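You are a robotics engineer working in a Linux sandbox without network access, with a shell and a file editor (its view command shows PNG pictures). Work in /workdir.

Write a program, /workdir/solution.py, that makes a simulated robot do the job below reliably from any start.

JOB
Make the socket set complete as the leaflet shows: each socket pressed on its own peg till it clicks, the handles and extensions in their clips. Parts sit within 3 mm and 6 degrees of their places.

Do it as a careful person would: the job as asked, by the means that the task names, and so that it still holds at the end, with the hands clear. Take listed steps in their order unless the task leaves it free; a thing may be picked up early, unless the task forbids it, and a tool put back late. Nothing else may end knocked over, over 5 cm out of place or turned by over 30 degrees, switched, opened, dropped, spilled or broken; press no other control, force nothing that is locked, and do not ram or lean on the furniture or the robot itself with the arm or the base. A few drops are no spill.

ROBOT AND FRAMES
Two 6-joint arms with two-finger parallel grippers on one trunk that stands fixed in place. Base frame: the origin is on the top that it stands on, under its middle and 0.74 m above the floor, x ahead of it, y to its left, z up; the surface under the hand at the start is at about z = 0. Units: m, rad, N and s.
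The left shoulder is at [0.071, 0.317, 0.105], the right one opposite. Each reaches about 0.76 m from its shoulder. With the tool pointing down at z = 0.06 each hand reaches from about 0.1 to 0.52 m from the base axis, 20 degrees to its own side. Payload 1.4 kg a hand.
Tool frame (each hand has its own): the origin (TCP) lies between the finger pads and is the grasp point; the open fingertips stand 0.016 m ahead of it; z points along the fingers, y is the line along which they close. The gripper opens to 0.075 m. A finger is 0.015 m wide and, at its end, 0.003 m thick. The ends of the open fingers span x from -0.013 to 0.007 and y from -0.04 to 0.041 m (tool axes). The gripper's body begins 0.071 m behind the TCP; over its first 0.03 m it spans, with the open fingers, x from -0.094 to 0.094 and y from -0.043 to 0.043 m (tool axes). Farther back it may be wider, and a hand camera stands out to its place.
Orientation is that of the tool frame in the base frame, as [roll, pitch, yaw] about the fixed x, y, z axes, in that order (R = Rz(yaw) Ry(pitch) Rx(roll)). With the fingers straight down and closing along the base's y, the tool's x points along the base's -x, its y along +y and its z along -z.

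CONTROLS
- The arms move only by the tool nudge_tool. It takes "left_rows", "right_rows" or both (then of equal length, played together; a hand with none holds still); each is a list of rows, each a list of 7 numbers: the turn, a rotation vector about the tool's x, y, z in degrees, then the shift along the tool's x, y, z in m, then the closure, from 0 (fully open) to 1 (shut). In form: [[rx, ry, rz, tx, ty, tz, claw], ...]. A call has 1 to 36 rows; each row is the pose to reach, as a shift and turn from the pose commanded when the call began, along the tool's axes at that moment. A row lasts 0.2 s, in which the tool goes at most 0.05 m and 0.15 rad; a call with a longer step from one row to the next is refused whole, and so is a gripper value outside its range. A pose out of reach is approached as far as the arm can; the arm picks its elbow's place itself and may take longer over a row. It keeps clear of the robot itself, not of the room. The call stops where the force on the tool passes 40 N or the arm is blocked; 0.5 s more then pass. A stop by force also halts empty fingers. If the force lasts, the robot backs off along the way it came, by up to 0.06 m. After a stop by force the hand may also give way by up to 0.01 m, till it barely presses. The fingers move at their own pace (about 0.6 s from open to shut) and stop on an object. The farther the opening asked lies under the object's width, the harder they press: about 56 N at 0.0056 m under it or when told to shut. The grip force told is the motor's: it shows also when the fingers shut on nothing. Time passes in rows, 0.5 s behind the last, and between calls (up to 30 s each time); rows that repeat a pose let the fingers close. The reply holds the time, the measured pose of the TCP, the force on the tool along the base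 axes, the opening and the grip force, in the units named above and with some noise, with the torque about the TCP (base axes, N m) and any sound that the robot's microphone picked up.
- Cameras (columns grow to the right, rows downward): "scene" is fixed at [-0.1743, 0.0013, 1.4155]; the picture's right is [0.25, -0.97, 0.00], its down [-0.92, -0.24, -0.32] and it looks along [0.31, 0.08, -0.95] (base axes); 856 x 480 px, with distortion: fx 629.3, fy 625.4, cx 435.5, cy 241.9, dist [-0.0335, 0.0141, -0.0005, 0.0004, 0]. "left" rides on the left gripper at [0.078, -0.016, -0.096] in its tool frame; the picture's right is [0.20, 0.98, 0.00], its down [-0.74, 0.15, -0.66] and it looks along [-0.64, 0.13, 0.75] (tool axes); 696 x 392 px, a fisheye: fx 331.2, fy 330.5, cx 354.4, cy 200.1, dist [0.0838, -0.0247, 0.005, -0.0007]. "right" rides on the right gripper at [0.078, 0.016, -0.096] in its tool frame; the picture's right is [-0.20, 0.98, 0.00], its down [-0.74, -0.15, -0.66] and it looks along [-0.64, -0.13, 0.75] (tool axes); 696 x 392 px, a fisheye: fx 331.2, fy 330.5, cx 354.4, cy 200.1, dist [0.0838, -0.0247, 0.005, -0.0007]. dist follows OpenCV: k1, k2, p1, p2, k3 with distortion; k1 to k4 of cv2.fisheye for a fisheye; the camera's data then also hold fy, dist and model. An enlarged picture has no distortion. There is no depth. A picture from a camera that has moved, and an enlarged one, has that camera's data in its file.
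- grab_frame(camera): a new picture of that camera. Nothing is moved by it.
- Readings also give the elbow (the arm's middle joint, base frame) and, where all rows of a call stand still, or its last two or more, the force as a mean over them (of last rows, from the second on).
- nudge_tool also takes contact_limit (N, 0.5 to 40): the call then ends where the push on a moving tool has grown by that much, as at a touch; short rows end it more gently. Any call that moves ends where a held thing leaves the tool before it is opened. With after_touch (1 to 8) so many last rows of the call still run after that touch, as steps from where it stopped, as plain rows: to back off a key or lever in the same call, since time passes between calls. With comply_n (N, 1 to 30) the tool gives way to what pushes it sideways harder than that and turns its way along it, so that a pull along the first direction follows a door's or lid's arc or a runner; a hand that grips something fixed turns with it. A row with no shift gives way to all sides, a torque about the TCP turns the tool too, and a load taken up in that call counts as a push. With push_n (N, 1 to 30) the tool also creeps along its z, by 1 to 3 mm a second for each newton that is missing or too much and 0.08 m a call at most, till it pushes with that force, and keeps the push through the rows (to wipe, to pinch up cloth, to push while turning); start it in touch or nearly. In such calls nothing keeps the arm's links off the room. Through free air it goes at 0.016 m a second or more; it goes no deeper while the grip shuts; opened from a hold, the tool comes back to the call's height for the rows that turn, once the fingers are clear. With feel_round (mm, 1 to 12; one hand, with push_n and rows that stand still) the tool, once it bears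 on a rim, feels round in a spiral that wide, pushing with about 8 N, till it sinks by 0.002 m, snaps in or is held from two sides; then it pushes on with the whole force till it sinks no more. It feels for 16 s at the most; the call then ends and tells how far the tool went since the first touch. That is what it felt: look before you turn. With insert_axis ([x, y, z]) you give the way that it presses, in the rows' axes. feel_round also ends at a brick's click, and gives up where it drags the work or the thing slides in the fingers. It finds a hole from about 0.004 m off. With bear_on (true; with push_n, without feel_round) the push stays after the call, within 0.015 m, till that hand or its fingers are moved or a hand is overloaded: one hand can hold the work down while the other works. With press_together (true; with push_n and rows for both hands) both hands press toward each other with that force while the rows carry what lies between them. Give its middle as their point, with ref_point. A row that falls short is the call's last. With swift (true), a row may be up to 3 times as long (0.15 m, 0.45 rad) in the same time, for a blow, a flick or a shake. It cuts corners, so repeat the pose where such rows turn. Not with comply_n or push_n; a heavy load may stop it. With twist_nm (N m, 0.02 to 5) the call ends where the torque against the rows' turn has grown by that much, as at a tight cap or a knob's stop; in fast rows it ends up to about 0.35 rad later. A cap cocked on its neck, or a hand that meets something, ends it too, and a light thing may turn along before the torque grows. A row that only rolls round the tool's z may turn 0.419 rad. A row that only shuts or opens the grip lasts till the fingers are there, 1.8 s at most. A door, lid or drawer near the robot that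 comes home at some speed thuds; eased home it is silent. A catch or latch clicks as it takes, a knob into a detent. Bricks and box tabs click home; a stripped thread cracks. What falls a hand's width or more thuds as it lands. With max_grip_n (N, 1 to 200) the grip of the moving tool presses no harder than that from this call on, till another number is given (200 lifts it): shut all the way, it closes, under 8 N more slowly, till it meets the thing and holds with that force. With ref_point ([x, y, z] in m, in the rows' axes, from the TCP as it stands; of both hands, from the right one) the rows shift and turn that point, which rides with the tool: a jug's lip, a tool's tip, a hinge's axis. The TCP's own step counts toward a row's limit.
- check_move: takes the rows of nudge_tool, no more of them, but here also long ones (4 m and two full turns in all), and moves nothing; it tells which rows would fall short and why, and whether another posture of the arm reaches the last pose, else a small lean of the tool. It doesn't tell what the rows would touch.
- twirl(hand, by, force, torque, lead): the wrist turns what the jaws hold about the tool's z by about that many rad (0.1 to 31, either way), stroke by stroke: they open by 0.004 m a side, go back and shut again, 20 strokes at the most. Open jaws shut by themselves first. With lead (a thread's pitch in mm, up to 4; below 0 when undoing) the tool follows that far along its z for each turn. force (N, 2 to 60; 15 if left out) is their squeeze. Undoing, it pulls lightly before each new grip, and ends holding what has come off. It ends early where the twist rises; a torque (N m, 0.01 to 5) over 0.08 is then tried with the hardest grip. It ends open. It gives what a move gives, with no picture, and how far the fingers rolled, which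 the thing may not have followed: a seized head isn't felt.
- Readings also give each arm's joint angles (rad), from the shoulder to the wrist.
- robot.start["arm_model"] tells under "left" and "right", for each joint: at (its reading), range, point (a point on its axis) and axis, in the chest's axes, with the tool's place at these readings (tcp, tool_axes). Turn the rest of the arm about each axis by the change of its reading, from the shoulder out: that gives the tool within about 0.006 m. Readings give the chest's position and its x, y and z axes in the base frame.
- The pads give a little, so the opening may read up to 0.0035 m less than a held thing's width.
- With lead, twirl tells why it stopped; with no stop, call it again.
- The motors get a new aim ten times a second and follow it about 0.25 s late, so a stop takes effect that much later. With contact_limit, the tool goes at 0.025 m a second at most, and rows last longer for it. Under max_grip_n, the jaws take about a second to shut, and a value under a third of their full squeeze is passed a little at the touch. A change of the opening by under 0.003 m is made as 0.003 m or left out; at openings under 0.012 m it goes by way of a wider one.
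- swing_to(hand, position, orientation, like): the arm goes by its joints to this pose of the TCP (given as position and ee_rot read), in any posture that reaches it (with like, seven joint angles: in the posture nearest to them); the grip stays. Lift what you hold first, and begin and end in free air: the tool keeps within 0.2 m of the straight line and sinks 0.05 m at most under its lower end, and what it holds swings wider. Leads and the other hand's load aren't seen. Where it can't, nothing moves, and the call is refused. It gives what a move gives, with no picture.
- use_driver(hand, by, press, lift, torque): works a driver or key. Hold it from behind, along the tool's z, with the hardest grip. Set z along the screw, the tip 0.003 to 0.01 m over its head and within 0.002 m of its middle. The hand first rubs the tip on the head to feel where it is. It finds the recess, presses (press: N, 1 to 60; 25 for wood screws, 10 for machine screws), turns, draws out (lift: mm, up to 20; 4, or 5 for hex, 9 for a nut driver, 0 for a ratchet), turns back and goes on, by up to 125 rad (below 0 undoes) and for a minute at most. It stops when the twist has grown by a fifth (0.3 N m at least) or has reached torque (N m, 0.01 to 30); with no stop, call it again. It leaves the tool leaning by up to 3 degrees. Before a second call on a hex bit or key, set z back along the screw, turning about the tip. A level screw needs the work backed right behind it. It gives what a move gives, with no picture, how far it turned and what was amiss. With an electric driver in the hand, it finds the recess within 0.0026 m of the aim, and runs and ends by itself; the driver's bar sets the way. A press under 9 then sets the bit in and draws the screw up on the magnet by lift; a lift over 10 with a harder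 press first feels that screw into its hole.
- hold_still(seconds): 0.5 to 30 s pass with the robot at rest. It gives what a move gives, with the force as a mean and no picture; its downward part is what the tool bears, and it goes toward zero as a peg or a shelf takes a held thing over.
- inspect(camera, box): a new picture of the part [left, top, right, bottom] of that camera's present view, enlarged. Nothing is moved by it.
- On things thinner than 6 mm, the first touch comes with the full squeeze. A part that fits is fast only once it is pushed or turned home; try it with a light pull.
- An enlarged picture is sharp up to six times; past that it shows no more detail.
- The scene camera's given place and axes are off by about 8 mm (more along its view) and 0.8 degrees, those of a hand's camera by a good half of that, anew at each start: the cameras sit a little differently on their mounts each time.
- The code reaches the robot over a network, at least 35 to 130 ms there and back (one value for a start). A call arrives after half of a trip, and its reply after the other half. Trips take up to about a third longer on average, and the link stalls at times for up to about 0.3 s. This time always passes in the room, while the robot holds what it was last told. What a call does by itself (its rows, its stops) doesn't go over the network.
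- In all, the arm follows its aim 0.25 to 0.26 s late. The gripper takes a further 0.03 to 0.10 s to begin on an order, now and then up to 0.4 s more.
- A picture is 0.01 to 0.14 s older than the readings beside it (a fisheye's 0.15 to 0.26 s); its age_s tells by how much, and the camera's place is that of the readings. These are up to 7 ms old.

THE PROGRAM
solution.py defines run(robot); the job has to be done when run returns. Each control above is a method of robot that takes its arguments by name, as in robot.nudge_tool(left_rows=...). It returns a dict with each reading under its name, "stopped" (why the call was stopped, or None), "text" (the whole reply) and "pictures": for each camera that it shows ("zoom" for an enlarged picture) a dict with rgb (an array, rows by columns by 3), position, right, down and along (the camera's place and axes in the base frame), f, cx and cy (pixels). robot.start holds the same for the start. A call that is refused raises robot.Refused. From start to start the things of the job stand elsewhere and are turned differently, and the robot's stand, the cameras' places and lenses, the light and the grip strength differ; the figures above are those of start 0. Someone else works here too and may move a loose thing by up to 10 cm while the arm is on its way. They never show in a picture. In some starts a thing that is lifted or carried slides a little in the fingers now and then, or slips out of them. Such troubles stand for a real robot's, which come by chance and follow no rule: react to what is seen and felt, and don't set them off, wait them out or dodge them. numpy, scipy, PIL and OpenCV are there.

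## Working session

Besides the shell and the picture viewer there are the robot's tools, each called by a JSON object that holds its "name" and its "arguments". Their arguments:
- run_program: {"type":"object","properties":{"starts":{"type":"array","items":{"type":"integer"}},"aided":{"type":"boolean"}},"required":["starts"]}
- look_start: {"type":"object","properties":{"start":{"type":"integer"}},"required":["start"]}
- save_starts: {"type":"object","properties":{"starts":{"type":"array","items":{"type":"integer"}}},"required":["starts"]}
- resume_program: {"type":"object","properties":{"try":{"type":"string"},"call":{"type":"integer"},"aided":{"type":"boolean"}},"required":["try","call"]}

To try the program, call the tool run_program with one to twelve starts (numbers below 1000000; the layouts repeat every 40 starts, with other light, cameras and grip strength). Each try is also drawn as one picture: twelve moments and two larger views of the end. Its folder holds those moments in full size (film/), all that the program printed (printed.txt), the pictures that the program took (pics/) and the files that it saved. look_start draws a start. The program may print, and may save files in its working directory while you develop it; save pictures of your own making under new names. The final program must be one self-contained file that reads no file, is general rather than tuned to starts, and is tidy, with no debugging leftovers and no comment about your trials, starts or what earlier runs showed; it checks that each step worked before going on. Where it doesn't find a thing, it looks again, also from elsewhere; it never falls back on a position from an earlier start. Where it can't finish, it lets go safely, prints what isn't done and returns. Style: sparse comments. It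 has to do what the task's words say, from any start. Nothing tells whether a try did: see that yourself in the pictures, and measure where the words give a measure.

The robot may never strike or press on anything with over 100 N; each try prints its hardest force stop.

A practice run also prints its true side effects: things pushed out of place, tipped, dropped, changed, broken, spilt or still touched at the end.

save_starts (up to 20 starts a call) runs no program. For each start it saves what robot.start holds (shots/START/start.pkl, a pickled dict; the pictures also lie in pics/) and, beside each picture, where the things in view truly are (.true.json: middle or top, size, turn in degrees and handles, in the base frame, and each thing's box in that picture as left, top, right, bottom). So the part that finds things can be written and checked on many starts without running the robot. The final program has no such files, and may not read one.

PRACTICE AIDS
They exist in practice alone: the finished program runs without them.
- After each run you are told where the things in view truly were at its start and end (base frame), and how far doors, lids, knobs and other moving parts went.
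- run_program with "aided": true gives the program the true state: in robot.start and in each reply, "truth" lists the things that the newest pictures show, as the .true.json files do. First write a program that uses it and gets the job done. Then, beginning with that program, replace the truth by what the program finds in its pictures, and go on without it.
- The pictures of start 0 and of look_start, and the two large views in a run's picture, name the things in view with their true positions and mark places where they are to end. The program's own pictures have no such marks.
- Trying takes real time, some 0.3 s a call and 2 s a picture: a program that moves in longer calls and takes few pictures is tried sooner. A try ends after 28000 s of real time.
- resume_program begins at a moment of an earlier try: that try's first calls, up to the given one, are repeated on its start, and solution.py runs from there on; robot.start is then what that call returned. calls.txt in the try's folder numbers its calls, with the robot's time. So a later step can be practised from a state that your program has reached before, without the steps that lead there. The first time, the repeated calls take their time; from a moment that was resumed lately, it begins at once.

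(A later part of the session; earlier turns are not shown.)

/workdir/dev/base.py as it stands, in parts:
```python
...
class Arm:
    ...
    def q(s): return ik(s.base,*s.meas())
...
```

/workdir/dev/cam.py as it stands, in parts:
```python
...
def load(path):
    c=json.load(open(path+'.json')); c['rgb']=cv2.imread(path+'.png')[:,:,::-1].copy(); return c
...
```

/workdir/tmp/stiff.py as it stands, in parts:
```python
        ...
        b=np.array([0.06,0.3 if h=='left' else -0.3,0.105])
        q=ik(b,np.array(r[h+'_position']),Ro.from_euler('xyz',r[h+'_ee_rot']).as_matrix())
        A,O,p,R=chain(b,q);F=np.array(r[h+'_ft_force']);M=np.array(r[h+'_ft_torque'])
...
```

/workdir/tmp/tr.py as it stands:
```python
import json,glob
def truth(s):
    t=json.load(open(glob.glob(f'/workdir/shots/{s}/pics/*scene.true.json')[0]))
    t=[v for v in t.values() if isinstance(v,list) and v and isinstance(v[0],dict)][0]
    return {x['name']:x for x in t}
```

```bash
mkdir -p /workdir/src; cd /workdir/src; cat > a_geom.py <<'E'
"""Completes the socket set with both arms, guided by the hand cameras.

Poses are 4x4 matrices. Each arm is calibrated against the printed holder, so that both work in the holder's world.
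"""
from dataclasses import dataclass

import cv2
import numpy as np
from scipy.optimize import least_squares
from scipy.spatial.transform import Rotation

MM = 1e-3
DEG = np.pi / 180
X, Y, Z = np.eye(3)
inv = np.linalg.inv
norm = np.linalg.norm


class Trouble(Exception):
    """A step did not work; the part in hand, if any, is still to be dealt with."""


# ---------------------------------------------------------------- poses and kinematics

def shift(p):
    p = np.asarray(p, float)
    T = np.zeros(p.shape[:-1] + (4, 4)) + np.eye(4)
    T[..., :3, 3] = p
    return T


def turn(v):
    v = np.asarray(v, float)
    T = shift(0 * v)
    T[..., :3, :3] = Rotation.from_rotvec(v.reshape(-1, 3)).as_matrix().reshape(v.shape + (3,))
    return T


def about(axis, angle):
    return turn(np.multiply.outer(angle, axis))


def untwist(v):
    return shift(v[..., :3]) @ turn(v[..., 3:])


def twist(T):
    v = Rotation.from_matrix(T[..., :3, :3].reshape(-1, 3, 3)).as_rotvec()
    return np.concatenate([T[..., :3, 3], v.reshape(T.shape[:-2] + (3,))], -1)


def apply(T, points):
    return np.asarray(points, float) @ T[..., :3, :3].swapaxes(-1, -2) + T[..., None, :3, 3]


def at(T, point):
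    return T[..., :3, :3] @ np.asarray(point, float) + T[..., :3, 3]


def unit(v):
    return v / (norm(v, axis=-1, keepdims=True) + 1e-12)


def grid(*axes):
    return np.stack(np.meshgrid(*axes, indexing='ij'), -1).reshape(-1, len(axes))


def downward(p, yaw, tilt):
    """Tool pose at p with the fingers down, tilted towards the heading yaw."""
    return shift(p) @ about(Z, yaw) @ about(Y, np.pi - tilt)


LINKS = np.array([[0, 0, 0], [0.02, 0, 0], [0, 0, 0.264], [-0.06, 0, 0.245], [0, 0, 0.074], [0, 0, 0]])
AXES = (Z, Y, Y, Y, X, Z)
WRIST_TO_TCP = np.array([0.044, 0, 0.1663])
LOWEST = np.array([-2.583, -1.536, 0.035, -1.536, -1.536, -2.059])
HIGHEST = np.array([2.583, 2.059, 3.054, 1.536, 1.536, 2.059])


def joint_frames(q):
    frames = [np.eye(4)]
    for j in range(6):
        frames.append(frames[-1] @ shift(LINKS[j]) @ about(AXES[j], q[..., j]))
    return frames[1:] + [frames[-1] @ shift(WRIST_TO_TCP)]


def forward(q):
    return joint_frames(q)[-1]


def inverse(T):
    """Joint angles for tool poses in the arm's own frame; NaN where out of reach."""
    wrist = at(T, -WRIST_TO_TCP)
    q1 = np.arctan2(wrist[..., 1], wrist[..., 0])
    M = about(Z, -q1) @ T
    pitch = np.arctan2(M[..., 0, 2], M[..., 2, 2]) % (2 * np.pi)
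    x = norm(wrist[..., :2], axis=-1) - LINKS[1, 0] - LINKS[4, 2] * np.sin(pitch)
    z = wrist[..., 2] - LINKS[4, 2] * np.cos(pitch)
    upper, fore = norm(LINKS[2:4], axis=1)
    cosine = (x * x + z * z - upper ** 2 - fore ** 2) / (2 * upper * fore)
    bend = np.arccos(np.where(abs(cosine) < 0.98, cosine, np.nan))
    q2 = np.arctan2(x, z) - np.arctan2(fore * np.sin(bend), upper + fore * np.cos(bend))
    q3 = bend + np.arctan2(-LINKS[3, 0], LINKS[3, 2])
    q5 = -np.arcsin(np.clip(M[..., 1, 2], -1, 1))
    return np.stack([q1, q2, q3, pitch - q2 - q3, q5, np.arctan2(M[..., 1, 0], M[..., 1, 1])], -1)


def joint_room(q):
    return np.nan_to_num(np.minimum(q - LOWEST, HIGHEST - q).min(-1), nan=-1.0)


E
cat > b_model.py <<'E'
# ---------------------------------------------------------------- the set

COLOURS = dict(red=(190, 45, 40), orange=(215, 120, 40), yellow=(210, 180, 60), green=(55, 140, 70),
               teal=(55, 160, 155), blue=(45, 90, 175), purple=(115, 70, 155), pink=(205, 130, 155),
               brown=(115, 72, 45), white=(205, 208, 205), black=(28, 28, 28), grey=(115, 122, 128),
               plate=(62, 65, 66), steel=(165, 172, 178), rim=(35, 65, 115))
HOLDER_HALF = np.array([185, 112]) * MM
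PLATE = 12 * MM
PEG_RADIUS = 6 * MM
PEG_TOP = 25 * MM
TALLEST = 80 * MM


@dataclass(eq=False)
class Part:
    """A solid of revolution about its own z axis, as (from, to, radius, colour) sections."""
    name: str
    sections: list
    home: np.ndarray
    pose: np.ndarray = None
    seated: bool = False

    @property
    def length(self):
        return self.sections[-1][1]

    @property
    def radius(self):
        return max(section[2] for section in self.sections)

    @property
    def middle(self):
        return at(self.pose, Z * self.length / 2)


class Socket(Part):
    def __init__(self, colour, size, u, v, deep=False):
        height = 66 if deep else 42 if size >= 24 else 38
        top = 0.665 * size + 1
        foot = min(max(top, 11), 15)
        body = 'black' if deep else 'steel'
        sections = [(0, height - 22, foot, body), (height - 22, height - 14, top, body),
                    (height - 14, height - 2.8, top + 0.12, colour), (height - 2.8, height, top, body)]
        super().__init__(f'{"deep " * deep}{colour} socket', [(a * MM, b * MM, r * MM, c) for a, b, r, c in sections],
                         shift([u * MM, v * MM, PLATE]))
        self.colour, self.deep, self.top_radius = colour, deep, top * MM


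class Tool(Part):
    def __init__(self, name, sections, u, v, height, clips, grips):
        super().__init__(name, [(a * MM, b * MM, r * MM, c) for a, b, r, c in sections],
                         shift([u * MM, v * MM, height * MM]) @ about(Y, np.pi / 2) @ about(Z, np.pi))
        self.clips, self.grips = np.array(clips) * MM, np.array(grips) * MM


def make_parts():
    """All parts in the leaflet's order, with their homes in the holder's frame."""
    back_row = zip(('red', 'orange', 'yellow', 'green', 'teal', 'blue', 'purple', 'pink'),
                   (32, 30, 27, 24, 22, 19, 17, 15), (-150.6, -96.75, -46.15, 0.45, 43.7, 83.7, 120.3, 154.4))
    front_row = zip(('brown', 'white', 'black', 'grey', 'red', 'yellow', 'green', 'blue'),
                    (14, 13, 12, 10, 21, 19, 17, 13), (np.arange(8) - 3.5) * 43.33)
    return ([Socket(colour, size, u, 78) for colour, size, u in back_row]
            + [Socket(colour, size, u, 14, deep=u > 0) for colour, size, u in front_row]
            + [Tool('ratchet handle', [(0, 98, 12.5, 'red'), (98, 194, 7.3, 'steel'), (194, 230, 18, 'steel')],
                    -170.3, -38, 26, (30, 170), (125,)),
               Tool('short extension', [(0, 20, 11, 'steel'), (20, 90, 7.3, 'steel')], 78.9, -38, 24, (28, 62), (45,)),
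               Tool('spinner handle', [(0, 80, 13, 'yellow'), (80, 160, 7.3, 'steel')], 7.8, -84, 26, (25, 125), (60,)),
               Tool('long extension', [(0, 20, 11, 'steel'), (20, 160, 7.3, 'steel')], -168.2, -84, 24, (34, 124), (80,))])


E
cat > c_vision.py <<'E'
# ---------------------------------------------------------------- pictures and edge fitting

def camera_pose(picture):
    T = shift(picture['position'])
    u, _, v = np.linalg.svd(np.array([picture['right'], picture['down'], picture['along']]).T)
    T[:3, :3] = u @ v
    return T


class View:
    """A picture together with the pose of its camera."""

    def __init__(self, picture, pose=None):
        self.lens = {key: picture[key] for key in ('f', 'fy', 'cx', 'cy', 'model', 'dist') if key in picture}
        self.rgb = picture['rgb']
        self.size = np.array(self.rgb.shape[1::-1])
        self.read_pose = camera_pose(picture)
        self.pose = self.read_pose if pose is None else pose

    @property
    def eye(self):
        return self.pose[:3, 3]

    def image_of(self, local):
        x, y, z = np.moveaxis(local, -1, 0)
        k = self.lens.get('dist')
        if self.lens.get('model') == 'fisheye':
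            r = np.hypot(x, y) + 1e-12
            t = np.minimum(np.arctan2(r, z), 1.5)
            gain = t * (1 + t ** 2 * (k[0] + t ** 2 * (k[1] + t ** 2 * (k[2] + t ** 2 * k[3])))) / r
            a, b = x * gain, y * gain
        else:
            a, b = x / np.maximum(z, 1e-6), y / np.maximum(z, 1e-6)
            if k is not None:
                r2 = np.minimum(a * a + b * b, 3.0)
                gain = 1 + r2 * (k[0] + r2 * (k[1] + r2 * k[4]))
                a, b = (a * gain + 2 * k[2] * a * b + k[3] * (r2 + 2 * a * a),
                        b * gain + 2 * k[3] * a * b + k[2] * (r2 + 2 * b * b))
        lens = self.lens
        return np.stack([lens['f'] * a + lens['cx'], lens.get('fy', lens['f']) * b + lens['cy']], -1)

    def project(self, points):
        return self.image_of((points - self.eye) @ self.pose[:3, :3])

    def inside(self, pixels, border=3):
        return ((pixels > border) & (pixels < self.size - 1 - border)).all(-1)

    def smooth(self, sigma):
        return cv2.GaussianBlur(self.rgb.astype(np.float32), (0, 0), sigma)


def sample(image, pixels):
    """Bilinear lookup for a two-dimensional array of pixel positions."""
    pixels = np.clip(pixels, -1e4, 1e4).astype(np.float32)
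    return cv2.remap(image, pixels[..., 0], pixels[..., 1], cv2.INTER_LINEAR, borderMode=cv2.BORDER_REPLICATE)


def match_edges(view, image, T, edges, reach):
    """Searches across each model edge. Its step is the colour change outwards, or zero if any change will do."""
    points, along, outward, step = edges
    pixels = view.project(apply(T, points))
    tangent = view.project(apply(T, points + 1e-4 * along)) - pixels
    normal = unit(tangent[:, ::-1] * [1, -1])
    normal *= np.sign((normal * (view.project(apply(T, points + 1e-4 * outward)) - pixels)).sum(1))[:, None]
    offsets = np.arange(-reach - 1, reach + 1.01, 0.5)
    profile = sample(image, pixels[:, None] + normal[:, None] * offsets[:, None])
    change = profile[:, 2:] - profile[:, :-2]
    size = norm(change, axis=2)
    aligned = (change * unit(step)[:, None]).sum(2)
    unlike_inside = norm(profile[:, :-2] - profile[:, :1], axis=2)
    known = step.any(1)[:, None]
    strength = np.where(known, aligned, size)
    score = strength * np.where(known, np.clip((aligned / (size + 1e-6) - 0.7) / 0.2, 0, 1),
                                1 / (1 + (unlike_inside / 40) ** 2))
    offsets = offsets[1:-1]
    k = np.argmax((score * np.exp(-0.5 * (offsets / reach) ** 2))[:, 1:-1], 1) + 1
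    i = np.arange(len(k))
    before, peak, after = strength[i, k - 1], strength[i, k], strength[i, k + 1]
    found = offsets[k] + 0.5 * np.clip(0.5 * (before - after) / np.minimum(before - 2 * peak + after, -1e-6), -1, 1)
    ok = (score[i, k] > np.maximum(3, 0.08 * norm(step, axis=1))) & view.inside(pixels)
    return points[ok], (pixels + normal * found[:, None])[ok], normal[ok], int(view.inside(pixels).sum())


@dataclass
class Fit:
    pose: np.ndarray
    information: np.ndarray
    inliers: int
    share: float


def fit_edges(view, edges_at, start, frame, spread, reaches, prior=None, blur=0.8):
    """Fits a rigid pose to the picture. The prior's spread is a twist in the given frame."""
    image = view.smooth(blur)
    local = inv(frame) @ (start if prior is None else prior)
    v = twist(inv(frame) @ start @ inv(local))
    nudges = np.vstack([np.zeros(6), 1e-5 * np.eye(6)])
    for reach in reaches:
        T = frame @ untwist(v) @ local
        points, targets, normals, tried = match_edges(view, image, T, edges_at(T), reach)
        for _ in range(5):
            misses = ((targets - view.project(apply(frame @ untwist(v + nudges) @ local, points))) * normals).sum(-1)
            J = (misses[0] - misses[1:]).T / 1e-5
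            weight = 0.25 / (1 + (misses[0] / (0.25 * reach)) ** 2) / max(1, reach / 4) ** 2
            information = J.T @ (J * weight[:, None])
            v += np.linalg.solve(information + np.diag(spread ** -2), J.T @ (weight * misses[0]) - v / spread ** 2)
    inliers = int((abs(misses[0]) < 0.5 * reaches[-1]).sum())
    return Fit(frame @ untwist(v) @ local, information, inliers, inliers / max(tried, 1))


# ---------------------------------------------------------------- the holder

PRINTED_BARS = [(-170.4, -72.5, -38, 25, 'red'), (-72.5, 24, -38, 14.6, 'steel'), (78.9, 168.9, -38, 14.6, 'steel'),
                (-168.2, -8.2, -84, 14.6, 'steel'), (7.7, 88.3, -84, 25, 'yellow'), (88.3, 167.9, -84, 14.6, 'steel')]
PRINTED_DISC = (41.8, -38, 18.2)


def holder_edges(parts):
    """Edges of the rings and outlines printed on the holder."""
    pieces = []

    def add(points, outward, inner, outer='plate'):
        outward = np.broadcast_to(np.c_[np.atleast_2d(outward), np.zeros(len(np.atleast_2d(outward)))], (len(points), 3))
        step = np.subtract(COLOURS[outer], COLOURS[inner])
        pieces.append((np.c_[points * MM, np.full(len(points), PLATE)], np.cross(Z, outward), outward,
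                       np.tile(step, (len(points), 1))))

    def compass(angles):
        return np.c_[np.cos(angles), np.sin(angles)]

    for part in parts:
        if isinstance(part, Socket) and not part.seated:
            radius = max(part.top_radius / MM, 11) + 0.7
            n = compass(np.linspace(0, 2 * np.pi, int(2.5 * radius), endpoint=False))
            for side in (-1, 1):
                add(part.home[:2, 3] / MM + n * (radius + 1.5 * side), n * side, part.colour)
    for u0, u1, v, width, colour in PRINTED_BARS:
        u = np.arange(u0 + 2, u1 - 1, 3.0)
        for side in (-1, 1):
            add(grid(u, [v + side * width / 2]), [0, side], colour)
        if colour != 'steel':
            add(grid([u1], v + np.arange(-6, 7, 2.0)), [1, 0], colour, 'steel')
    n = compass(np.r_[0:151:8, 210:360:8] * DEG)
    add(PRINTED_DISC[:2] + n * PRINTED_DISC[2], n, 'steel')
    return [np.concatenate(column) for column in zip(*pieces)]


def holder_print(parts, u, v):
    image = np.tile(np.float32(COLOURS['plate']), u.shape + (1,))
    for part in parts:
        if isinstance(part, Socket):
            r = np.hypot(u - part.home[0, 3], v - part.home[1, 3])
            ring = abs(r - max(part.top_radius, 11 * MM) - 0.7 * MM) < 1.5 * MM
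            image[ring | (r < PEG_RADIUS)] = COLOURS[part.colour]
    u, v = u / MM, v / MM
    for u0, u1, middle, width, colour in PRINTED_BARS:
        image[(u > u0) & (u < u1) & (abs(v - middle) < width / 2)] = COLOURS[colour]
    image[np.hypot(u - PRINTED_DISC[0], v - PRINTED_DISC[1]) < PRINTED_DISC[2]] = COLOURS['steel']
    image[(abs(u) > 182) | (abs(v) > 109)] = COLOURS['rim']
    return image


def contrast(image):
    detail = cv2.GaussianBlur(image, (0, 0), 1.2) - cv2.GaussianBlur(image, (0, 0), 4.8)
    detail = detail @ np.float32([[0.5, 0.8, 0.5], [0.5, -0.8, 0.5], [0.5, 0, -1]])
    return detail / (norm(detail, axis=2, keepdims=True) + 15)


def search_holder(view, parts, guess, span, yaw_span):
    """Best match of the holder's print near a guessed pose, as (score, pose)."""
    cell = 2 * MM
    half = np.round(HOLDER_HALF / cell).astype(int)
    margin = int(span / cell)
    fine = np.meshgrid(*[(np.arange(-2 * h, 2 * h) + 0.5) * cell / 2 for h in half])
    pattern = contrast(cv2.resize(holder_print(parts, *fine), None, fx=0.5, fy=0.5, interpolation=cv2.INTER_AREA))
    u, v = np.meshgrid(*[(np.arange(-h - margin, h + margin) + 0.5) * cell for h in half])
    plane = np.stack([u, v, 0 * u + PLATE], -1)
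    image = view.smooth(1.0)
    best = (-1.0, guess)
    for yaw in np.arange(-yaw_span, yaw_span + 0.01, 2.5 * DEG):
        T = guess @ about(Z, yaw)
        pixels = view.project(apply(T, plane))
        seen = contrast(sample(image, pixels)) * view.inside(pixels)[..., None]
        _, score, _, place = cv2.minMaxLoc(cv2.matchTemplate(seen, pattern, cv2.TM_CCORR))
        score /= (pattern ** 2).sum()
        if score > best[0]:
            best = (score, T @ shift(np.r_[(np.array(place) - margin) * cell, 0]))
    return best


E
cd /workdir; cat > tmp/t_scene.py <<'E'
import sys,time,pickle;sys.path[:0]=['tmp']
exec(open('src/a_geom.py').read()+open('src/b_model.py').read()+open('src/c_vision.py').read())
from tr import truth
parts=make_parts()
for s in range(40):
    st=pickle.load(open(f'shots/{s}/start.pkl','rb'));v=View(st['pictures']['scene']);t=time.time()
    sc,T=search_holder(v,parts,shift([0.3,0,0])@about(Z,-np.pi/2),0.36,20*DEG)
    H=truth(s)['socket holder'];e=twist(inv(shift(np.array(H['centre'])*[1,1,0])@about(Z,H['yaw']*DEG))@T)
    print(s,'%.2f'%sc,(e[:2]*1e3).round(),round(e[5]/DEG,1),end=' | ')
print(time.time()-t)
E
python tmp/t_scene.py
```

```text
Traceback (most recent call last):
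  File "/workdir/tmp/t_scene.py", line 4, in <module>
    parts=make_parts()
  File "<string>", line 174, in make_parts
  File "<string>", line 155, in __init__
TypeError: can't multiply sequence by non-int of type 'numpy.bool'
```

```bash
cd /workdir; sed -i "s/f'{\"deep \" \* deep}{colour} socket'/f'{\"deep \" if deep else \"\"}{colour} socket'/" src/b_model.py; python tmp/t_scene.py
```

```text
0 0.69 [5. 9.] 0.0 | 1 0.70 [  8. -15.] 0.5 | 2 0.49 [-22.  16.] 2.0 | 3 0.69 [-27.   2.] 1.0 | 4 0.63 [5. 3.] 0.0 | 5 0.59 [-12.  -5.] -1.5 | 6 0.40 [  3. -20.] 0.5 | 7 0.72 [ 4. 10.] 0.5 | 8 0.57 [-8. 15.] -0.5 | 9 0.68 [ 8. 27.] -0.5 | 10 0.58 [-19.  13.] -1.0 | 11 0.52 [ 6. 16.] 0.0 | 12 0.18 [  9. 219.] 2.0 | 13 0.67 [ 9. 17.] 0.0 | 14 0.70 [ 7. 12.] -2.0 | 15 0.29 [-9. 13.] 0.0 | 16 0.68 [-10.  16.] 0.5 | 17 0.60 [-12.  -5.] 2.0 | 18 0.65 [  9. -17.] -1.0 | 19 0.63 [ 3. -5.] 0.5 | 20 0.53 [-1. -5.] 0.5 | 21 0.65 [-2. 15.] -1.5 | 22 0.68 [ -3. -14.] -1.0 | 23 0.46 [ 32. -18.] -2.0 | 24 0.60 [-20.   9.] -0.5 | 25 0.58 [ -7. -10.] -0.5 | 26 0.55 [-22. -14.] 1.0 | 27 0.63 [-7. -6.] -0.5 | 28 0.46 [3. 1.] 1.0 | 29 0.40 [ 2. 15.] -1.0 | 30 0.72 [14. -1.] 0.5 | 31 0.64 [-10.   5.] 0.0 | 32 0.60 [2. 3.] 1.5 | 33 0.22 [-40. -24.] 0.0 | 34 0.63 [12. 12.] 0.5 | 35 0.69 [ 2. -6.] 0.0 | 36 0.70 [-20. -14.] 2.0 | 37 0.70 [-9.  1.] -1.0 | 38 0.63 [ 7. -7.] 1.0 | 39 0.41 [-8. -9.] -1.5 | 0.862565279006958
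```

```bash
cd /workdir/src; cat > e_arm.py <<'E'
# ---------------------------------------------------------------- an arm

FULL_OPENING = 75 * MM


class Arm:
    """Moves one arm in true poses, making up for its friction and for the errors of its readings."""
    FRICTION = np.array([9, 15, 16, 12, 12, 13]) * 1e-3
    PLAY = np.array([3.2, 1.4, 1.1, 2.6, 3.6, 6.2]) * 1e-3
    # Spread of the errors: twist of the base, joint offsets, twist of the camera's mount.
    SPREAD = np.array([25, 25, 8, 20, 20, 25, 5, 20, 20, 70, 30, 60, 5, 4, 5, 6, 6, 6]) * 1e-3
    REPEATABILITY = np.array([0.5, 0.5, 0.5, 2.7, 2.7, 2.7]) * 1e-3

    def __init__(self, robot, hand):
        self.robot, self.hand, self.reply = robot, hand, robot.start
        self.side = 1 if hand == 'left' else -1
        model = robot.start['arm_model'][hand]
        self.read_base = shift(np.add([*model['point'][0][:2], model['point'][1][2]], robot.start['chest position']))
        self.read_mount = inv(self.read_pose()) @ camera_pose(robot.start['pictures'][hand])
        self.lens = View(robot.start['pictures'][hand])
        self.errors = np.zeros(len(self.SPREAD))
        self.sightings = []
        self.aim, self.aim_known = self.joints, False
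        self.opening = FULL_OPENING
        self.held = None
        self.hold = None

    def reading(self, name):
        return self.reply[f'{self.hand}_{name}']

    def read_pose(self):
        T = shift(self.reading('position'))
        T[:3, :3] = Rotation.from_euler('xyz', self.reading('ee_rot')).as_matrix()
        return T

    @property
    def joints(self):
        return inverse(inv(self.read_base) @ self.read_pose())

    @property
    def base(self):
        return self.read_base @ untwist(self.errors[:6])

    @property
    def mount(self):
        return self.read_mount @ untwist(self.errors[12:])

    @property
    def pose(self):
        return self.pose_for(self.with_play(self.joints))

    def with_play(self, q):
        return q + self.PLAY * np.tanh((q - self.aim) / 0.003)

    def pose_for(self, q):
        return self.base @ forward(q + self.errors[6:12])

    def joints_for(self, T):
        return inverse(inv(self.base) @ T) - self.errors[6:12]

    def reaches(self, T, room=0.05):
        q = self.joints_for(T)
        return np.minimum(joint_room(q), joint_room(q + self.errors[6:12])) > room

    # -- seeing

    def look(self, box=None):
        if box is None:
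            view = View(self.robot.grab_frame(camera=self.hand)['pictures'][self.hand])
        else:
            view = View(self.robot.inspect(camera=self.hand, box=[int(b) for b in box])['pictures']['zoom'])
        view.joints = self.with_play(inverse(inv(self.read_base) @ view.read_pose @ inv(self.read_mount)))
        return self.place_view(view)

    def place_view(self, view):
        view.tool = self.pose_for(view.joints)
        view.pose = view.tool @ self.mount
        return view

    def calibrate(self, q, camera, information):
        """Adds a measured camera pose and fits the arm's errors to all of them."""
        covariance = inv(information + np.eye(6)) + np.diag(self.REPEATABILITY ** 2)
        self.sightings.append((q, camera, np.linalg.cholesky(inv(covariance)).T))
        joints, cameras, weights = map(np.array, zip(*self.sightings))

        def misses(e):
            tools = self.read_base @ untwist(e[:6]) @ forward(joints + e[6:12])
            miss = twist(inv(tools) @ cameras @ inv(self.read_mount @ untwist(e[12:])))
            return np.r_[(weights @ miss[..., None]).ravel(), e / self.SPREAD]

        self.errors = least_squares(misses, self.errors, loss='huber', f_scale=2.5, x_scale=self.SPREAD).x

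    # -- moving

    def resync(self, rise=0.0):
        """Commands an absolute pose, for use in free air when the commanded pose is not known."""
        T = shift(Z * rise) @ self.read_pose()
        self.reply = self.robot.swing_to(hand=self.hand, position=T[:3, 3].tolist(), like=self.reading('joint angles'),
                                         orientation=Rotation.from_matrix(T[:3, :3]).as_euler('xyz').tolist())
        self.aim, self.aim_known = inverse(inv(self.read_base) @ T), not self.reply['stopped']

    def send(self, aims, opening=None, **options):
        """Plays joint aims as rows, split so that no row and no call is too long."""
        self.opening = self.opening if opening is None else opening
        rows = [self.aim]
        for aim in np.clip(aims, LOWEST + 0.002, HIGHEST - 0.002):
            step = twist(inv(forward(rows[-1])) @ forward(aim))
            count = int(max(norm(step[:3]) / 0.04, norm(step[3:]) / 0.125)) + 1
            rows.extend(np.linspace(rows[-1], aim, count + 1)[1:])
        for first in range(1, len(rows), 36):
            chunk = np.array(rows[first:first + 36])
            moves = twist(inv(forward(self.aim)) @ forward(chunk))
            table = np.c_[moves[:, 3:] / DEG, moves[:, :3], np.full(len(chunk), 1 - self.opening / FULL_OPENING)]
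            self.reply = self.robot.nudge_tool(**{f'{self.hand}_rows': table.tolist()}, **options)
            self.aim = chunk[-1]
            if self.reply['stopped'] or abs(self.joints - self.aim).max() > 0.15:
                self.aim, self.aim_known = self.joints, False
                raise Trouble(f'the {self.hand} arm stopped: {self.reply["stopped"] or "short of its aim"}')

    def follow(self, path, opening=None, **options):
        """Leads each joint by its friction, so that the arm itself passes through the path."""
        aims, rest, lead = [], self.joints, np.zeros(6)
        for q in path:
            moving = abs(q - rest) > 0.003
            lead = np.where(moving, np.sign(q - rest), lead)
            rest = np.where(moving, q, rest)
            aims.append(np.where(lead, q + lead * (self.FRICTION + self.PLAY), rest))
        self.send(aims + aims[-1:], opening, **options)

    def line(self, goal, step=0.015, opening=None, **options):
        """Moves the tool along a straight line."""
        start = self.pose
        move = twist(inv(start) @ goal)
        count = int(max(norm(move[:3]) / step, norm(move[3:]) / 0.08)) + 1
        parts = np.r_[np.arange(1, count), count - 0.3, count] / count
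        path = self.joints_for(start @ untwist(np.outer(parts, move)))
        if np.isnan(path).any() or joint_room(path[-1]) < 0:
            raise Trouble(f'a pose is out of reach for the {self.hand} arm')
        self.follow(path, opening, **options)

    def swing(self, waypoints, opening=None):
        """Moves joint by joint through the waypoints."""
        path = [self.joints]
        for q in waypoints:
            span = max(abs(q - path[-1]).max() / 0.08, norm((forward(q) - forward(path[-1]))[:3, 3]) / 0.03)
            count = int(span) + 1
            path.extend(path[-1] + np.outer(np.r_[np.arange(1, count), count - 0.3, count] / count, q - path[-1]))
        self.follow(path[1:], opening)

    def set_opening(self, opening):
        self.send([self.aim] * 3, opening)


E
cat > f_world.py <<'E'
# ---------------------------------------------------------------- clearance and routes

def hand_spheres(opening):
    """The gripper as rows of x, y, z and radius in the tool's frame."""
    rows = []
    for z in (16, 10, 4, -2, -10, -20, -30, -42, -54):
        back = np.interp(z, [-54, -49, -39, -20, 1, 16], [-97, -80, -60, -40, -20, -6])
        thick = np.interp(z, [-54, -30, -10, 16], [22, 14, 7, 3])
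        for x in np.linspace(back, 7, int((7 - back) / (7 if z > -15 else 16)) + 2):
            rows += [(x, side * (opening / 2 / MM + y), z, 0) for side in (-1, 1) for y in (0, thick)]
    rows += [(x, y, -75, 11) for x in np.linspace(-86, 0, 6) for y in np.linspace(-34, 34, 5)]
    rows += [(x, y, -108, 19) for x in (30, 58, 86) for y in (-18, 18)]
    rows += [(-44, 0, z, 32) for z in (-110, -140, -170)]
    return np.array(rows) * MM


def part_spheres(part):
    rows = []
    for z0, z1, r, _ in part.sections:
        for z, a in grid(np.linspace(z0, z1, int((z1 - z0) / 0.015) + 2), np.arange(8) * np.pi / 4):
            rows.append((r * np.cos(a), r * np.sin(a), z, 0))
    return np.array(rows)


def link_spheres(arm, q):
    """Spheres along the upper arm and along the forearm."""
    frames = joint_frames(q + arm.errors[6:12])
    shoulder, elbow, wrist, hand = ((arm.base @ frames[j])[..., None, :3, 3] for j in (1, 2, 3, 4))
    t = np.linspace(0, 1, 7)[:, None]
    return (shoulder + t * (elbow - shoulder),
            np.concatenate([elbow + t * (wrist - elbow), (wrist + hand) / 2], -2))


@dataclass
class Obstacle:
    """A box, or a cylinder about z, given by its middle's pose and half sizes, and the room to leave around it."""
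    pose: np.ndarray
    half: np.ndarray
    room: float

    def distance(self, points):
        local = abs((points - self.pose[:3, 3]) @ self.pose[:3, :3])
        if len(self.half) == 2:
            local = np.stack([np.hypot(local[..., 0], local[..., 1]), local[..., 2]], -1)
        beyond = local - self.half
        return norm(np.maximum(beyond, 0), axis=-1) + np.minimum(beyond.max(-1), 0) - self.room


def part_obstacles(part, pose, room):
    return [Obstacle(pose @ shift(Z * (z0 + z1) / 2), np.array([r, (z1 - z0) / 2]), room)
            for z0, z1, r, _ in part.sections]


LEAFLET_SIZE = np.array([0.42, 0.30])
LEAFLET_LEAN = 50 * DEG
TABLE_HALF_WIDTH = 0.625
ARM_RADIUS = 0.036


class World:
    """What is known to stand where."""

    def __init__(self, arms):
        self.arms = arms
        self.parts = make_parts()
        self.holder = None
        self.table_middle = None
        self.leaflet = None
        self.surveyed = False

    def home(self, part):
        return self.holder @ part.home

    def obstacles(self, arm, without=()):
        middle = (self.arms[0].base[:3, 3] + self.arms[1].base[:3, 3]) / 2 * [1, 1, 0]
        found = [Obstacle(shift(-Z), np.ones(3), 0.0) if self.surveyed else
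                 Obstacle(shift(Z * (TALLEST - 1)), np.ones(3), 0.0),
                 Obstacle(self.holder @ shift(Z * PLATE / 2), np.r_[HOLDER_HALF, PLATE / 2], 0.0),
                 Obstacle(shift(middle), np.array([0.05, 1.0]), 0.01)]
        found += [Obstacle(a.base, np.array([0.05, 0.045 if a is arm else 0.4]), 0.0) for a in self.arms]
        if self.leaflet is None:
            leaflet, width = self.holder @ shift(Y * HOLDER_HALF[1]), 0.7
        else:
            leaflet, width = self.leaflet, LEAFLET_SIZE[0]
        found.append(Obstacle(leaflet @ about(X, LEAFLET_LEAN) @ shift([0, LEAFLET_SIZE[1] / 2, -0.1]),
                              np.array([width / 2, LEAFLET_SIZE[1] / 2, 0.1]), 0.005))
        for part in self.parts:
            if part.pose is not None and part not in without:
                found += part_obstacles(part, part.pose, 0.0 if part.seated else 2 * MM)
            if not part.seated and part not in without and isinstance(part, Socket):
                found.append(Obstacle(self.home(part), np.array([PEG_RADIUS, PEG_TOP - PLATE]), 0.0))
        return found

    def slack(self, arm, q, opening, without=(), carrying=None):
        """Least distance from the arm at each of the joint poses q to anything else, up to 0.05 m."""
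        tools = arm.pose_for(q)
        spheres = hand_spheres(opening)
        if carrying:
            part, hold = carrying
            spheres = np.vstack([spheres, np.c_[apply(hold, part_spheres(part)[:, :3]), part_spheres(part)[:, 3]]])
        points, radii = apply(tools, spheres[:, :3]), spheres[:, 3]
        middles = points.mean(1)
        extent = (norm(points[0] - middles[0], axis=1) + radii).max()
        least = np.full(len(q), 0.05)
        for obstacle in self.obstacles(arm, without):
            near = obstacle.distance(middles) - extent < least
            if near.any():
                least[near] = np.minimum(least[near], (obstacle.distance(points[near]) - radii).min(1))
        upper, fore = link_spheres(arm, q)
        bulky = radii > 0.015
        least = np.minimum(least, (norm(points[:, bulky, None] - upper[:, None], axis=-1)
                                   - radii[bulky, None]).min((1, 2)) - 0.028)
        whole = np.concatenate([points[:, ::3], points[:, bulky], upper[:, 2:], fore], 1)
        sizes = np.r_[radii[::3], radii[bulky], np.full(13, ARM_RADIUS)]
        sideways = whole[..., 1] - self.table_middle[1]
        least = np.minimum(least, (sideways + TABLE_HALF_WIDTH + 0.015 - sizes).min(1))
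        other = next(a for a in self.arms if a is not arm)
        theirs = np.vstack([*link_spheres(other, other.joints),
                            apply(other.pose, [(x, 0, z) for x in (-0.06, 0, 0.06) for z in (-0.02, -0.09)])])
        gaps = norm(whole[:, :, None] - theirs, axis=-1).min(2) - sizes
        return np.minimum(least, gaps.min(1) - 0.075)

    def route(self, arm, goal, opening, rng):
        """Joint waypoints to the goal that keep clear of everything."""
        start = arm.joints
        extra = dict(without=[arm.held], carrying=(arm.held, arm.hold)) if arm.held else {}

        def slack(q):
            return self.slack(arm, q, max(opening, arm.opening), **extra)

        ends = slack(np.array([start, goal]))

        def clear(a, b):
            q = np.linspace(a, b, int(abs(b - a).max() / 0.06) + 2)
            tools = arm.pose_for(q)[:, :3, 3]
            need = 0.018
            for end, room in zip((start, goal), ends):
                need = np.minimum(need, room - 0.002 + 0.2 * norm(tools - arm.pose_for(end)[:3, 3], axis=1))
            return (slack(q) > need).all()

        if clear(start, goal):
            return [goal]
        vias = start + rng.random((600, 1)) * (goal - start) + rng.normal(0, 1, (600, 6)) * rng.uniform(0.05, 0.6, (600, 1))
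        vias = vias[(joint_room(vias) > 0.05) & (abs(vias[:, 1:4].sum(1) - np.pi) < 0.9)]
        vias = vias[slack(vias) > 0.02]
        vias = vias[np.argsort(norm(vias - start, axis=1) + norm(vias - goal, axis=1))][:120]
        outward, inward = [], []
        for via in vias:
            first, last = clear(start, via), clear(via, goal)
            if first and last:
                return [via, goal]
            outward += [via] * first
            inward += [via] * last
        for first in outward[:12]:
            for last in inward[:12]:
                if clear(first, last):
                    return [first, last, goal]
        raise Trouble(f'no clear route for the {arm.hand} arm')


E
cat > h_look.py <<'E'
# ---------------------------------------------------------------- looking around

class Lookout:
    """Chooses views, keeps the arms calibrated and finds things."""

    def __init__(self, robot):
        self.robot = robot
        self.arms = [Arm(robot, 'left'), Arm(robot, 'right')]
        self.world = World(self.arms)
        self.rng = np.random.default_rng(0)
        self.views = []

    def parking(self, arm):
        return arm.joints_for(downward(arm.base[:3, 3] * [1, 1, 0] + [0.16, 0, 0.155], 0, 0.03))

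    def travel(self, arm, goal, opening=None):
        opening = arm.opening if opening is None else opening
        for other in self.arms:
            if other is not arm and abs(other.joints - self.parking(other)).max() > 0.1:
                other.swing(self.world.route(other, self.parking(other), other.opening, self.rng))
        if not arm.aim_known:
            arm.resync()
        arm.swing(self.world.route(arm, goal, opening, self.rng), opening)

    def draw_in(self):
        for arm in self.arms:
            arm.resync(rise=0.01)
            goal = self.parking(arm)
            arm.swing([np.r_[arm.joints[0], goal[1:5], arm.joints[5]], goal], opening=5 * MM)

    def view_choices(self, arm, points, count=2500):
        """Random joint poses, and how well each of them shows each point."""
        r, bearing, z, yaw, tilt = self.rng.uniform([0.11, -1.9, 0.11, -1.8, -0.15], [0.45, 1.9, 0.19, 1.8, 0.5], (count, 5)).T
        places = arm.base[:3, 3] * [1, 1, 0] + np.c_[r * np.cos(bearing), r * np.sin(bearing), z]
        tools = downward(places, bearing + yaw, tilt) @ about(X, self.rng.normal(0, 0.1, count))
        tools = tools[arm.reaches(tools, 0.08) & (places[:, 0] > 0.03)]
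        local = apply(inv(tools @ arm.mount), points)
        rays = at(tools, arm.mount[:3, 3])[:, None] - points
        distance, slant = norm(rays, axis=-1), np.arccos(unit(rays)[..., 2])
        pixels = arm.lens.image_of(local)
        tip = arm.lens.image_of(at(inv(arm.mount), Z * 0.016))
        behind_fingers = pixels[..., 1] > tip[1] - 25 + 0.5 * np.maximum(abs(pixels[..., 0] - tip[0]) - 30, 0)
        quality = (arm.lens.inside(pixels, 18) & ~behind_fingers) * np.clip((0.42 - distance) / 0.17, 0, 1)
        return arm.joints_for(tools), quality * np.clip(np.minimum(slant - 0.2, 1.1 - slant) / 0.2, 0, 1)

    def best_clear(self, arm, joints, merit):
        for first in range(0, 400, 40):
            best = np.argsort(-merit)[first:first + 40]
            clear = best[self.world.slack(arm, joints[best], 5 * MM) > 0.02] if len(best) else best
            if len(clear):
                return clear[0]
        raise Trouble(f'the {arm.hand} camera has no clear place to look from')

    def tour(self, arm, stops):
        """Visits the joint poses, nearest first, and yields a picture from each."""
        stops = list(stops)
        while stops:
            stop = stops.pop(np.argmin([norm((q - arm.joints) * [2, 1, 1, 1, 1, 1]) for q in stops]))
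            self.travel(arm, stop, 5 * MM)
            view = arm.look()
            self.views.append((arm, view))
            yield view

    def sight_holder(self, arm, view, search=False):
        """Corrects the view's pose by the holder's print, and the arm's calibration with it."""
        world = self.world
        edges = holder_edges(world.parts)
        start, reaches = world.holder, (5, 3, 2)
        if search:
            start, reaches = search_holder(view, world.parts, world.holder, 0.07, 10 * DEG)[1], (20, 12, 8, 5, 3, 2, 2)
        fit = fit_edges(view, lambda T: edges, start, view.tool, np.repeat([0.03, 0.1], 3), reaches)
        if fit.inliers < 400 or fit.share < 0.45:
            return False
        view.pose = world.holder @ inv(fit.pose) @ view.pose
        view.tool = view.pose @ inv(arm.mount)
        arm.calibrate(view.joints, view.pose, fit.information)
        return True

    def find_holder(self):
        world = self.world
        view = View(self.robot.grab_frame(camera='scene')['pictures']['scene'])
        score, world.holder = search_holder(view, world.parts, shift(X * 0.3) @ about(Z, -np.pi / 2), 0.36, 20 * DEG)
        world.table_middle = world.holder[:3, 3]

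    def calibrate(self, arm, count=10):
        spots = apply(self.world.holder, grid(np.linspace(-0.16, 0.16, 7), np.linspace(-0.085, 0.085, 4), [0]))
        for batch in (1, 2, count - 3):
            joints, quality = self.view_choices(arm, spots)
            shown = quality.mean(1)
            keep = shown > (0.55 if batch > 1 else 0.8) * shown.max()
            joints, shown = joints[keep], shown[keep]
            taken = [q for q, _, _ in arm.sightings]
            stops = []
            for _ in range(batch):
                novelty = np.min([norm((joints - q) * [1, 1.5, 1.5, 2, 2, 0.8], axis=1) for q in taken + stops] or [shown], 0)
                stops.append(joints[self.best_clear(arm, joints, novelty)])
            for view in self.tour(arm, stops):
                ok = self.sight_holder(arm, view, search=len(arm.sightings) < 4) or self.sight_holder(arm, view, search=True)
                print(arm.hand, ok, (arm.errors * 1e3).round().astype(int))

    def survey(self):
        world = self.world
        spots = grid(np.arange(0.03, 0.57, 0.03), world.table_middle[1] + np.arange(-0.57, 0.58, 0.03), [0.02])
        on_holder = (abs(apply(inv(world.holder), spots)[:, :2]) < HOLDER_HALF).all(1)
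        behind = apply(inv(world.holder), spots)
        spots = spots[~on_holder & ~((behind[:, 1] > 0.16) & (abs(behind[:, 0]) < 0.15))]
        need = np.full(len(spots), 2.0)
        for arm in self.arms[::-1]:
            self.travel(arm, arm.joints)
            joints, quality = self.view_choices(arm, spots)
            own = spots[:, 1] * arm.side > -0.05
            stops = []
            while True:
                gain = np.minimum(quality, need)[:, own].sum(1)
                best = self.best_clear(arm, joints, gain)
                if gain[best] < 5:
                    break
                stops.append(joints[best])
                need = np.maximum(need - quality[best], 0)
                quality[norm(joints - joints[best], axis=1) < 0.5] = 0
            for view in self.tour(arm, stops):
                self.sight_holder(arm, view)
        print('views', len(self.views), 'need', (need > 1).sum(), len(need))


E
cat > ../dev/run_survey.py <<'E'
def run(robot):
    import pickle,time
    t=time.time()
    L=Lookout(robot);L.draw_in();L.find_holder()
    try:
        for a in L.arms: L.calibrate(a)
        L.survey()
    finally:
        out=[]
        for a,v in L.views:
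            a.place_view(v);out.append(dict(hand=a.hand,rgb=v.rgb,lens=v.lens,pose=v.pose,tool=v.tool,joints=v.joints))
        pickle.dump(dict(views=out,holder=L.world.holder,errors=[a.errors for a in L.arms],sight=[a.sightings for a in L.arms],mounts=[a.mount for a in L.arms]),open('log.pkl','wb'))
        print('real',time.time()-t)
E
cd /workdir; cat > mk.sh <<'E'
#!/bin/bash
cd /workdir; cat src/*.py "$@" > solution.py; python -m pyflakes solution.py 2>/dev/null; python -c "import ast;ast.parse(open('solution.py').read())"
E
chmod +x mk.sh; ./mk.sh dev/run_survey.py; python - <<'E'
import pickle
st=pickle.load(open('/workdir/shots/0/start.pkl','rb'));print([k for k in st]);print(st['text'][-300:])
E
```

```text
['stopped', 'text', 'time', 'left_position', 'left_ee_rot', 'left_ft_force', 'left_ft_torque', 'left_gripper_width', 'left_grasp_force', 'left_joint angles', 'left_elbow', 'right_position', 'right_ee_rot', 'right_ft_force', 'right_ft_torque', 'right_gripper_width', 'right_grasp_force', 'right_joint angles', 'right_elbow', 'chest position', 'chest axes', 'pictures', 'arm_model']
6, 0.4]
right_ft_torque: [0.01, -0.02, 0.03]
right_gripper_width: 0.075
right_grasp_force: 0.0
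right_joint angles: [0.01, 0.44, 0.0, 1.288, 1.424, 1.56, 0.014]
right_elbow: [0.193, -0.299, 0.3441]
chest position: [-0.0, -0.0001, 0.1049]
chest axes: [[1.0, 0.0, 0.0], [0.0, 1.0, 0.0], [0.0, 0.0, 1.0]]
```

{"name": "run_program", "arguments": {"starts": [3]}}

```text
start 3: the program ran to its end; ended at 195 s after 119 calls; force stops 0; side effects: none; picture: runs/013_start3/film.png
truly, at the start (base frame, m): socket holder middle [0.34, -0.211, 0.018], turned -91.0 degrees; ratchet handle middle [0.439, 0.227, 0.017], turned -1.0 degrees; short extension middle [0.346, -0.567, 0.01], turned -82.0 degrees; long extension middle [0.388, -0.689, 0.009], turned 26.0 degrees; spinner handle middle [0.439, 0.084, 0.013], turned -101.0 degrees; red-banded socket middle [0.132, -0.004, 0.021], turned -58.0 degrees; orange-banded socket middle [0.085, -0.547, 0.021], turned 10.0 degrees; yellow-banded socket middle [0.276, 0.093, 0.021], turned 60.0 degrees; green-banded socket middle [0.291, -0.512, 0.021], turned 81.0 degrees; teal-banded socket middle [0.355, 0.14, 0.019], turned -133.0 degrees; blue-banded socket middle [0.129, -0.439, 0.019], turned -90.0 degrees; purple-banded socket middle [0.1, 0.157, 0.019], turned -25.0 degrees; pink-banded socket middle [0.441, -0.46, 0.019], turned 144.0 degrees; brown-banded socket middle [0.139, 0.092, 0.019], turned -58.0 degrees; white-banded socket middle [0.24, -0.437, 0.019], turned -69.0 degrees; black-banded socket middle [0.242, 0.18, 0.019], turned 78.0 degrees
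truly, at the end (base frame, m): socket holder middle [0.34, -0.211, 0.018], turned -91.0 degrees; ratchet handle middle [0.439, 0.227, 0.017], turned -1.0 degrees; short extension middle [0.346, -0.567, 0.01], turned -82.0 degrees; long extension middle [0.388, -0.689, 0.009], turned 26.0 degrees; spinner handle middle [0.439, 0.084, 0.013], turned -101.0 degrees; red-banded socket middle [0.132, -0.004, 0.021], turned -58.0 degrees; orange-banded socket middle [0.085, -0.547, 0.021], turned 10.0 degrees; yellow-banded socket middle [0.276, 0.093, 0.021], turned 60.0 degrees; green-banded socket middle [0.291, -0.512, 0.021], turned 81.0 degrees; teal-banded socket middle [0.355, 0.14, 0.019], turned -133.0 degrees; blue-banded socket middle [0.129, -0.439, 0.019], turned -90.0 degrees; purple-banded socket middle [0.1, 0.157, 0.019], turned -25.0 degrees; pink-banded socket middle [0.441, -0.46, 0.019], turned 144.0 degrees; brown-banded socket middle [0.139, 0.092, 0.019], turned -58.0 degrees; white-banded socket middle [0.24, -0.437, 0.019], turned -69.0 degrees; black-banded socket middle [0.242, 0.18, 0.019], turned 78.0 degrees
left True [ 11  22   1   3  -6  -2   0  -1   2  57 -19  74   1   0   0   0   0   1]
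left True [  8  23   1  11 -13  12   0   1  11  48  -8  88  -2   2  -3  -2  -2   0]
left True [  9  17  -2   8  -7  11   0   4   7  46 -12  91   3   2  -8  -4  -1  -1]
left True [  5  17   1   9   2  18   1   7   3  42 -20 100   3   1  -8  -4  -4  -3]
left True [  5  17   1  12   2  19   1   5   2  42 -17 101   3   1  -8  -5  -4  -3]
left True [  5  16   1  15   7  19   1  -1   1  46 -18 102   3   0  -8  -5  -4  -3]
left True [  5  16  -1  13   8  20   1   0  -7  55 -20 103   3   0  -8  -5  -4  -3]
left True [  5  15  -1  13   8  19   1  -1  -8  56 -20 102   3   0  -8  -5  -4  -3]
left True [  5  15  -1  14  10  19   1  -3  -8  56 -22 101   3   0  -8  -5  -4  -3]
left True [  5  15  -1  14  10  19   1  -3  -8  56 -22 101   3   0  -8  -5  -4  -3]
right True [ -2  21  -4   0   4   1   0   3   1 -57  -9  35   1  -1   1   0   0   0]
right True [ -5  17  -4  -3  -7  14   1   0  -4 -34 -15  49   2   2  11  -4   2   2]
right True [ -2  16  -2  -9  -7  20   1  -1  -3 -36 -21  54   0   1  11  -5   2   3]
right True [ -1  16  -2 -11 -12  18   1   2   2 -39 -22  53   0   1  10  -2   3   4]
right True [ -2  17  -2  -8 -16  17   1   5   2 -39 -21  50   0   1  10  -1   3   3]
right True [ -3  18   0  -2 -13  15   1   7   5 -43 -15  47   0   1  11  -2   2   3]
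right True [ -3  18  -1  -3 -15  14   1   8   3 -41 -16  46   0   0  11  -1   3   3]
right True [ -3  18  -1  -2 -11  14   1   4   0 -38 -15  47   0   0  11  -2   3   3]
right True [ -3  18  -1  -2 -10  14   1   4   4 -41 -15  47   0   1  10  -3   2   3]
right True [ -3  18   0  -2 -11  14   1   4   8 -45 -15  47   0   1  11  -2   3   3]
views 55 need 5 578
real 89.11429834365845
```

```bash
cd /workdir; sed -i "/print(arm.hand, ok/d; s/ok = self.sight_holder(arm, view, search=len/_ = self.sight_holder(arm, view, search=len/" src/h_look.py; sed -i "s/30, 60, 5, 4, 5, 6, 6, 6\]/30, 60, 2, 2, 7, 6, 6, 6]/" src/e_arm.py; ./mk.sh dev/run_survey.py
```

```text
(no output)
```

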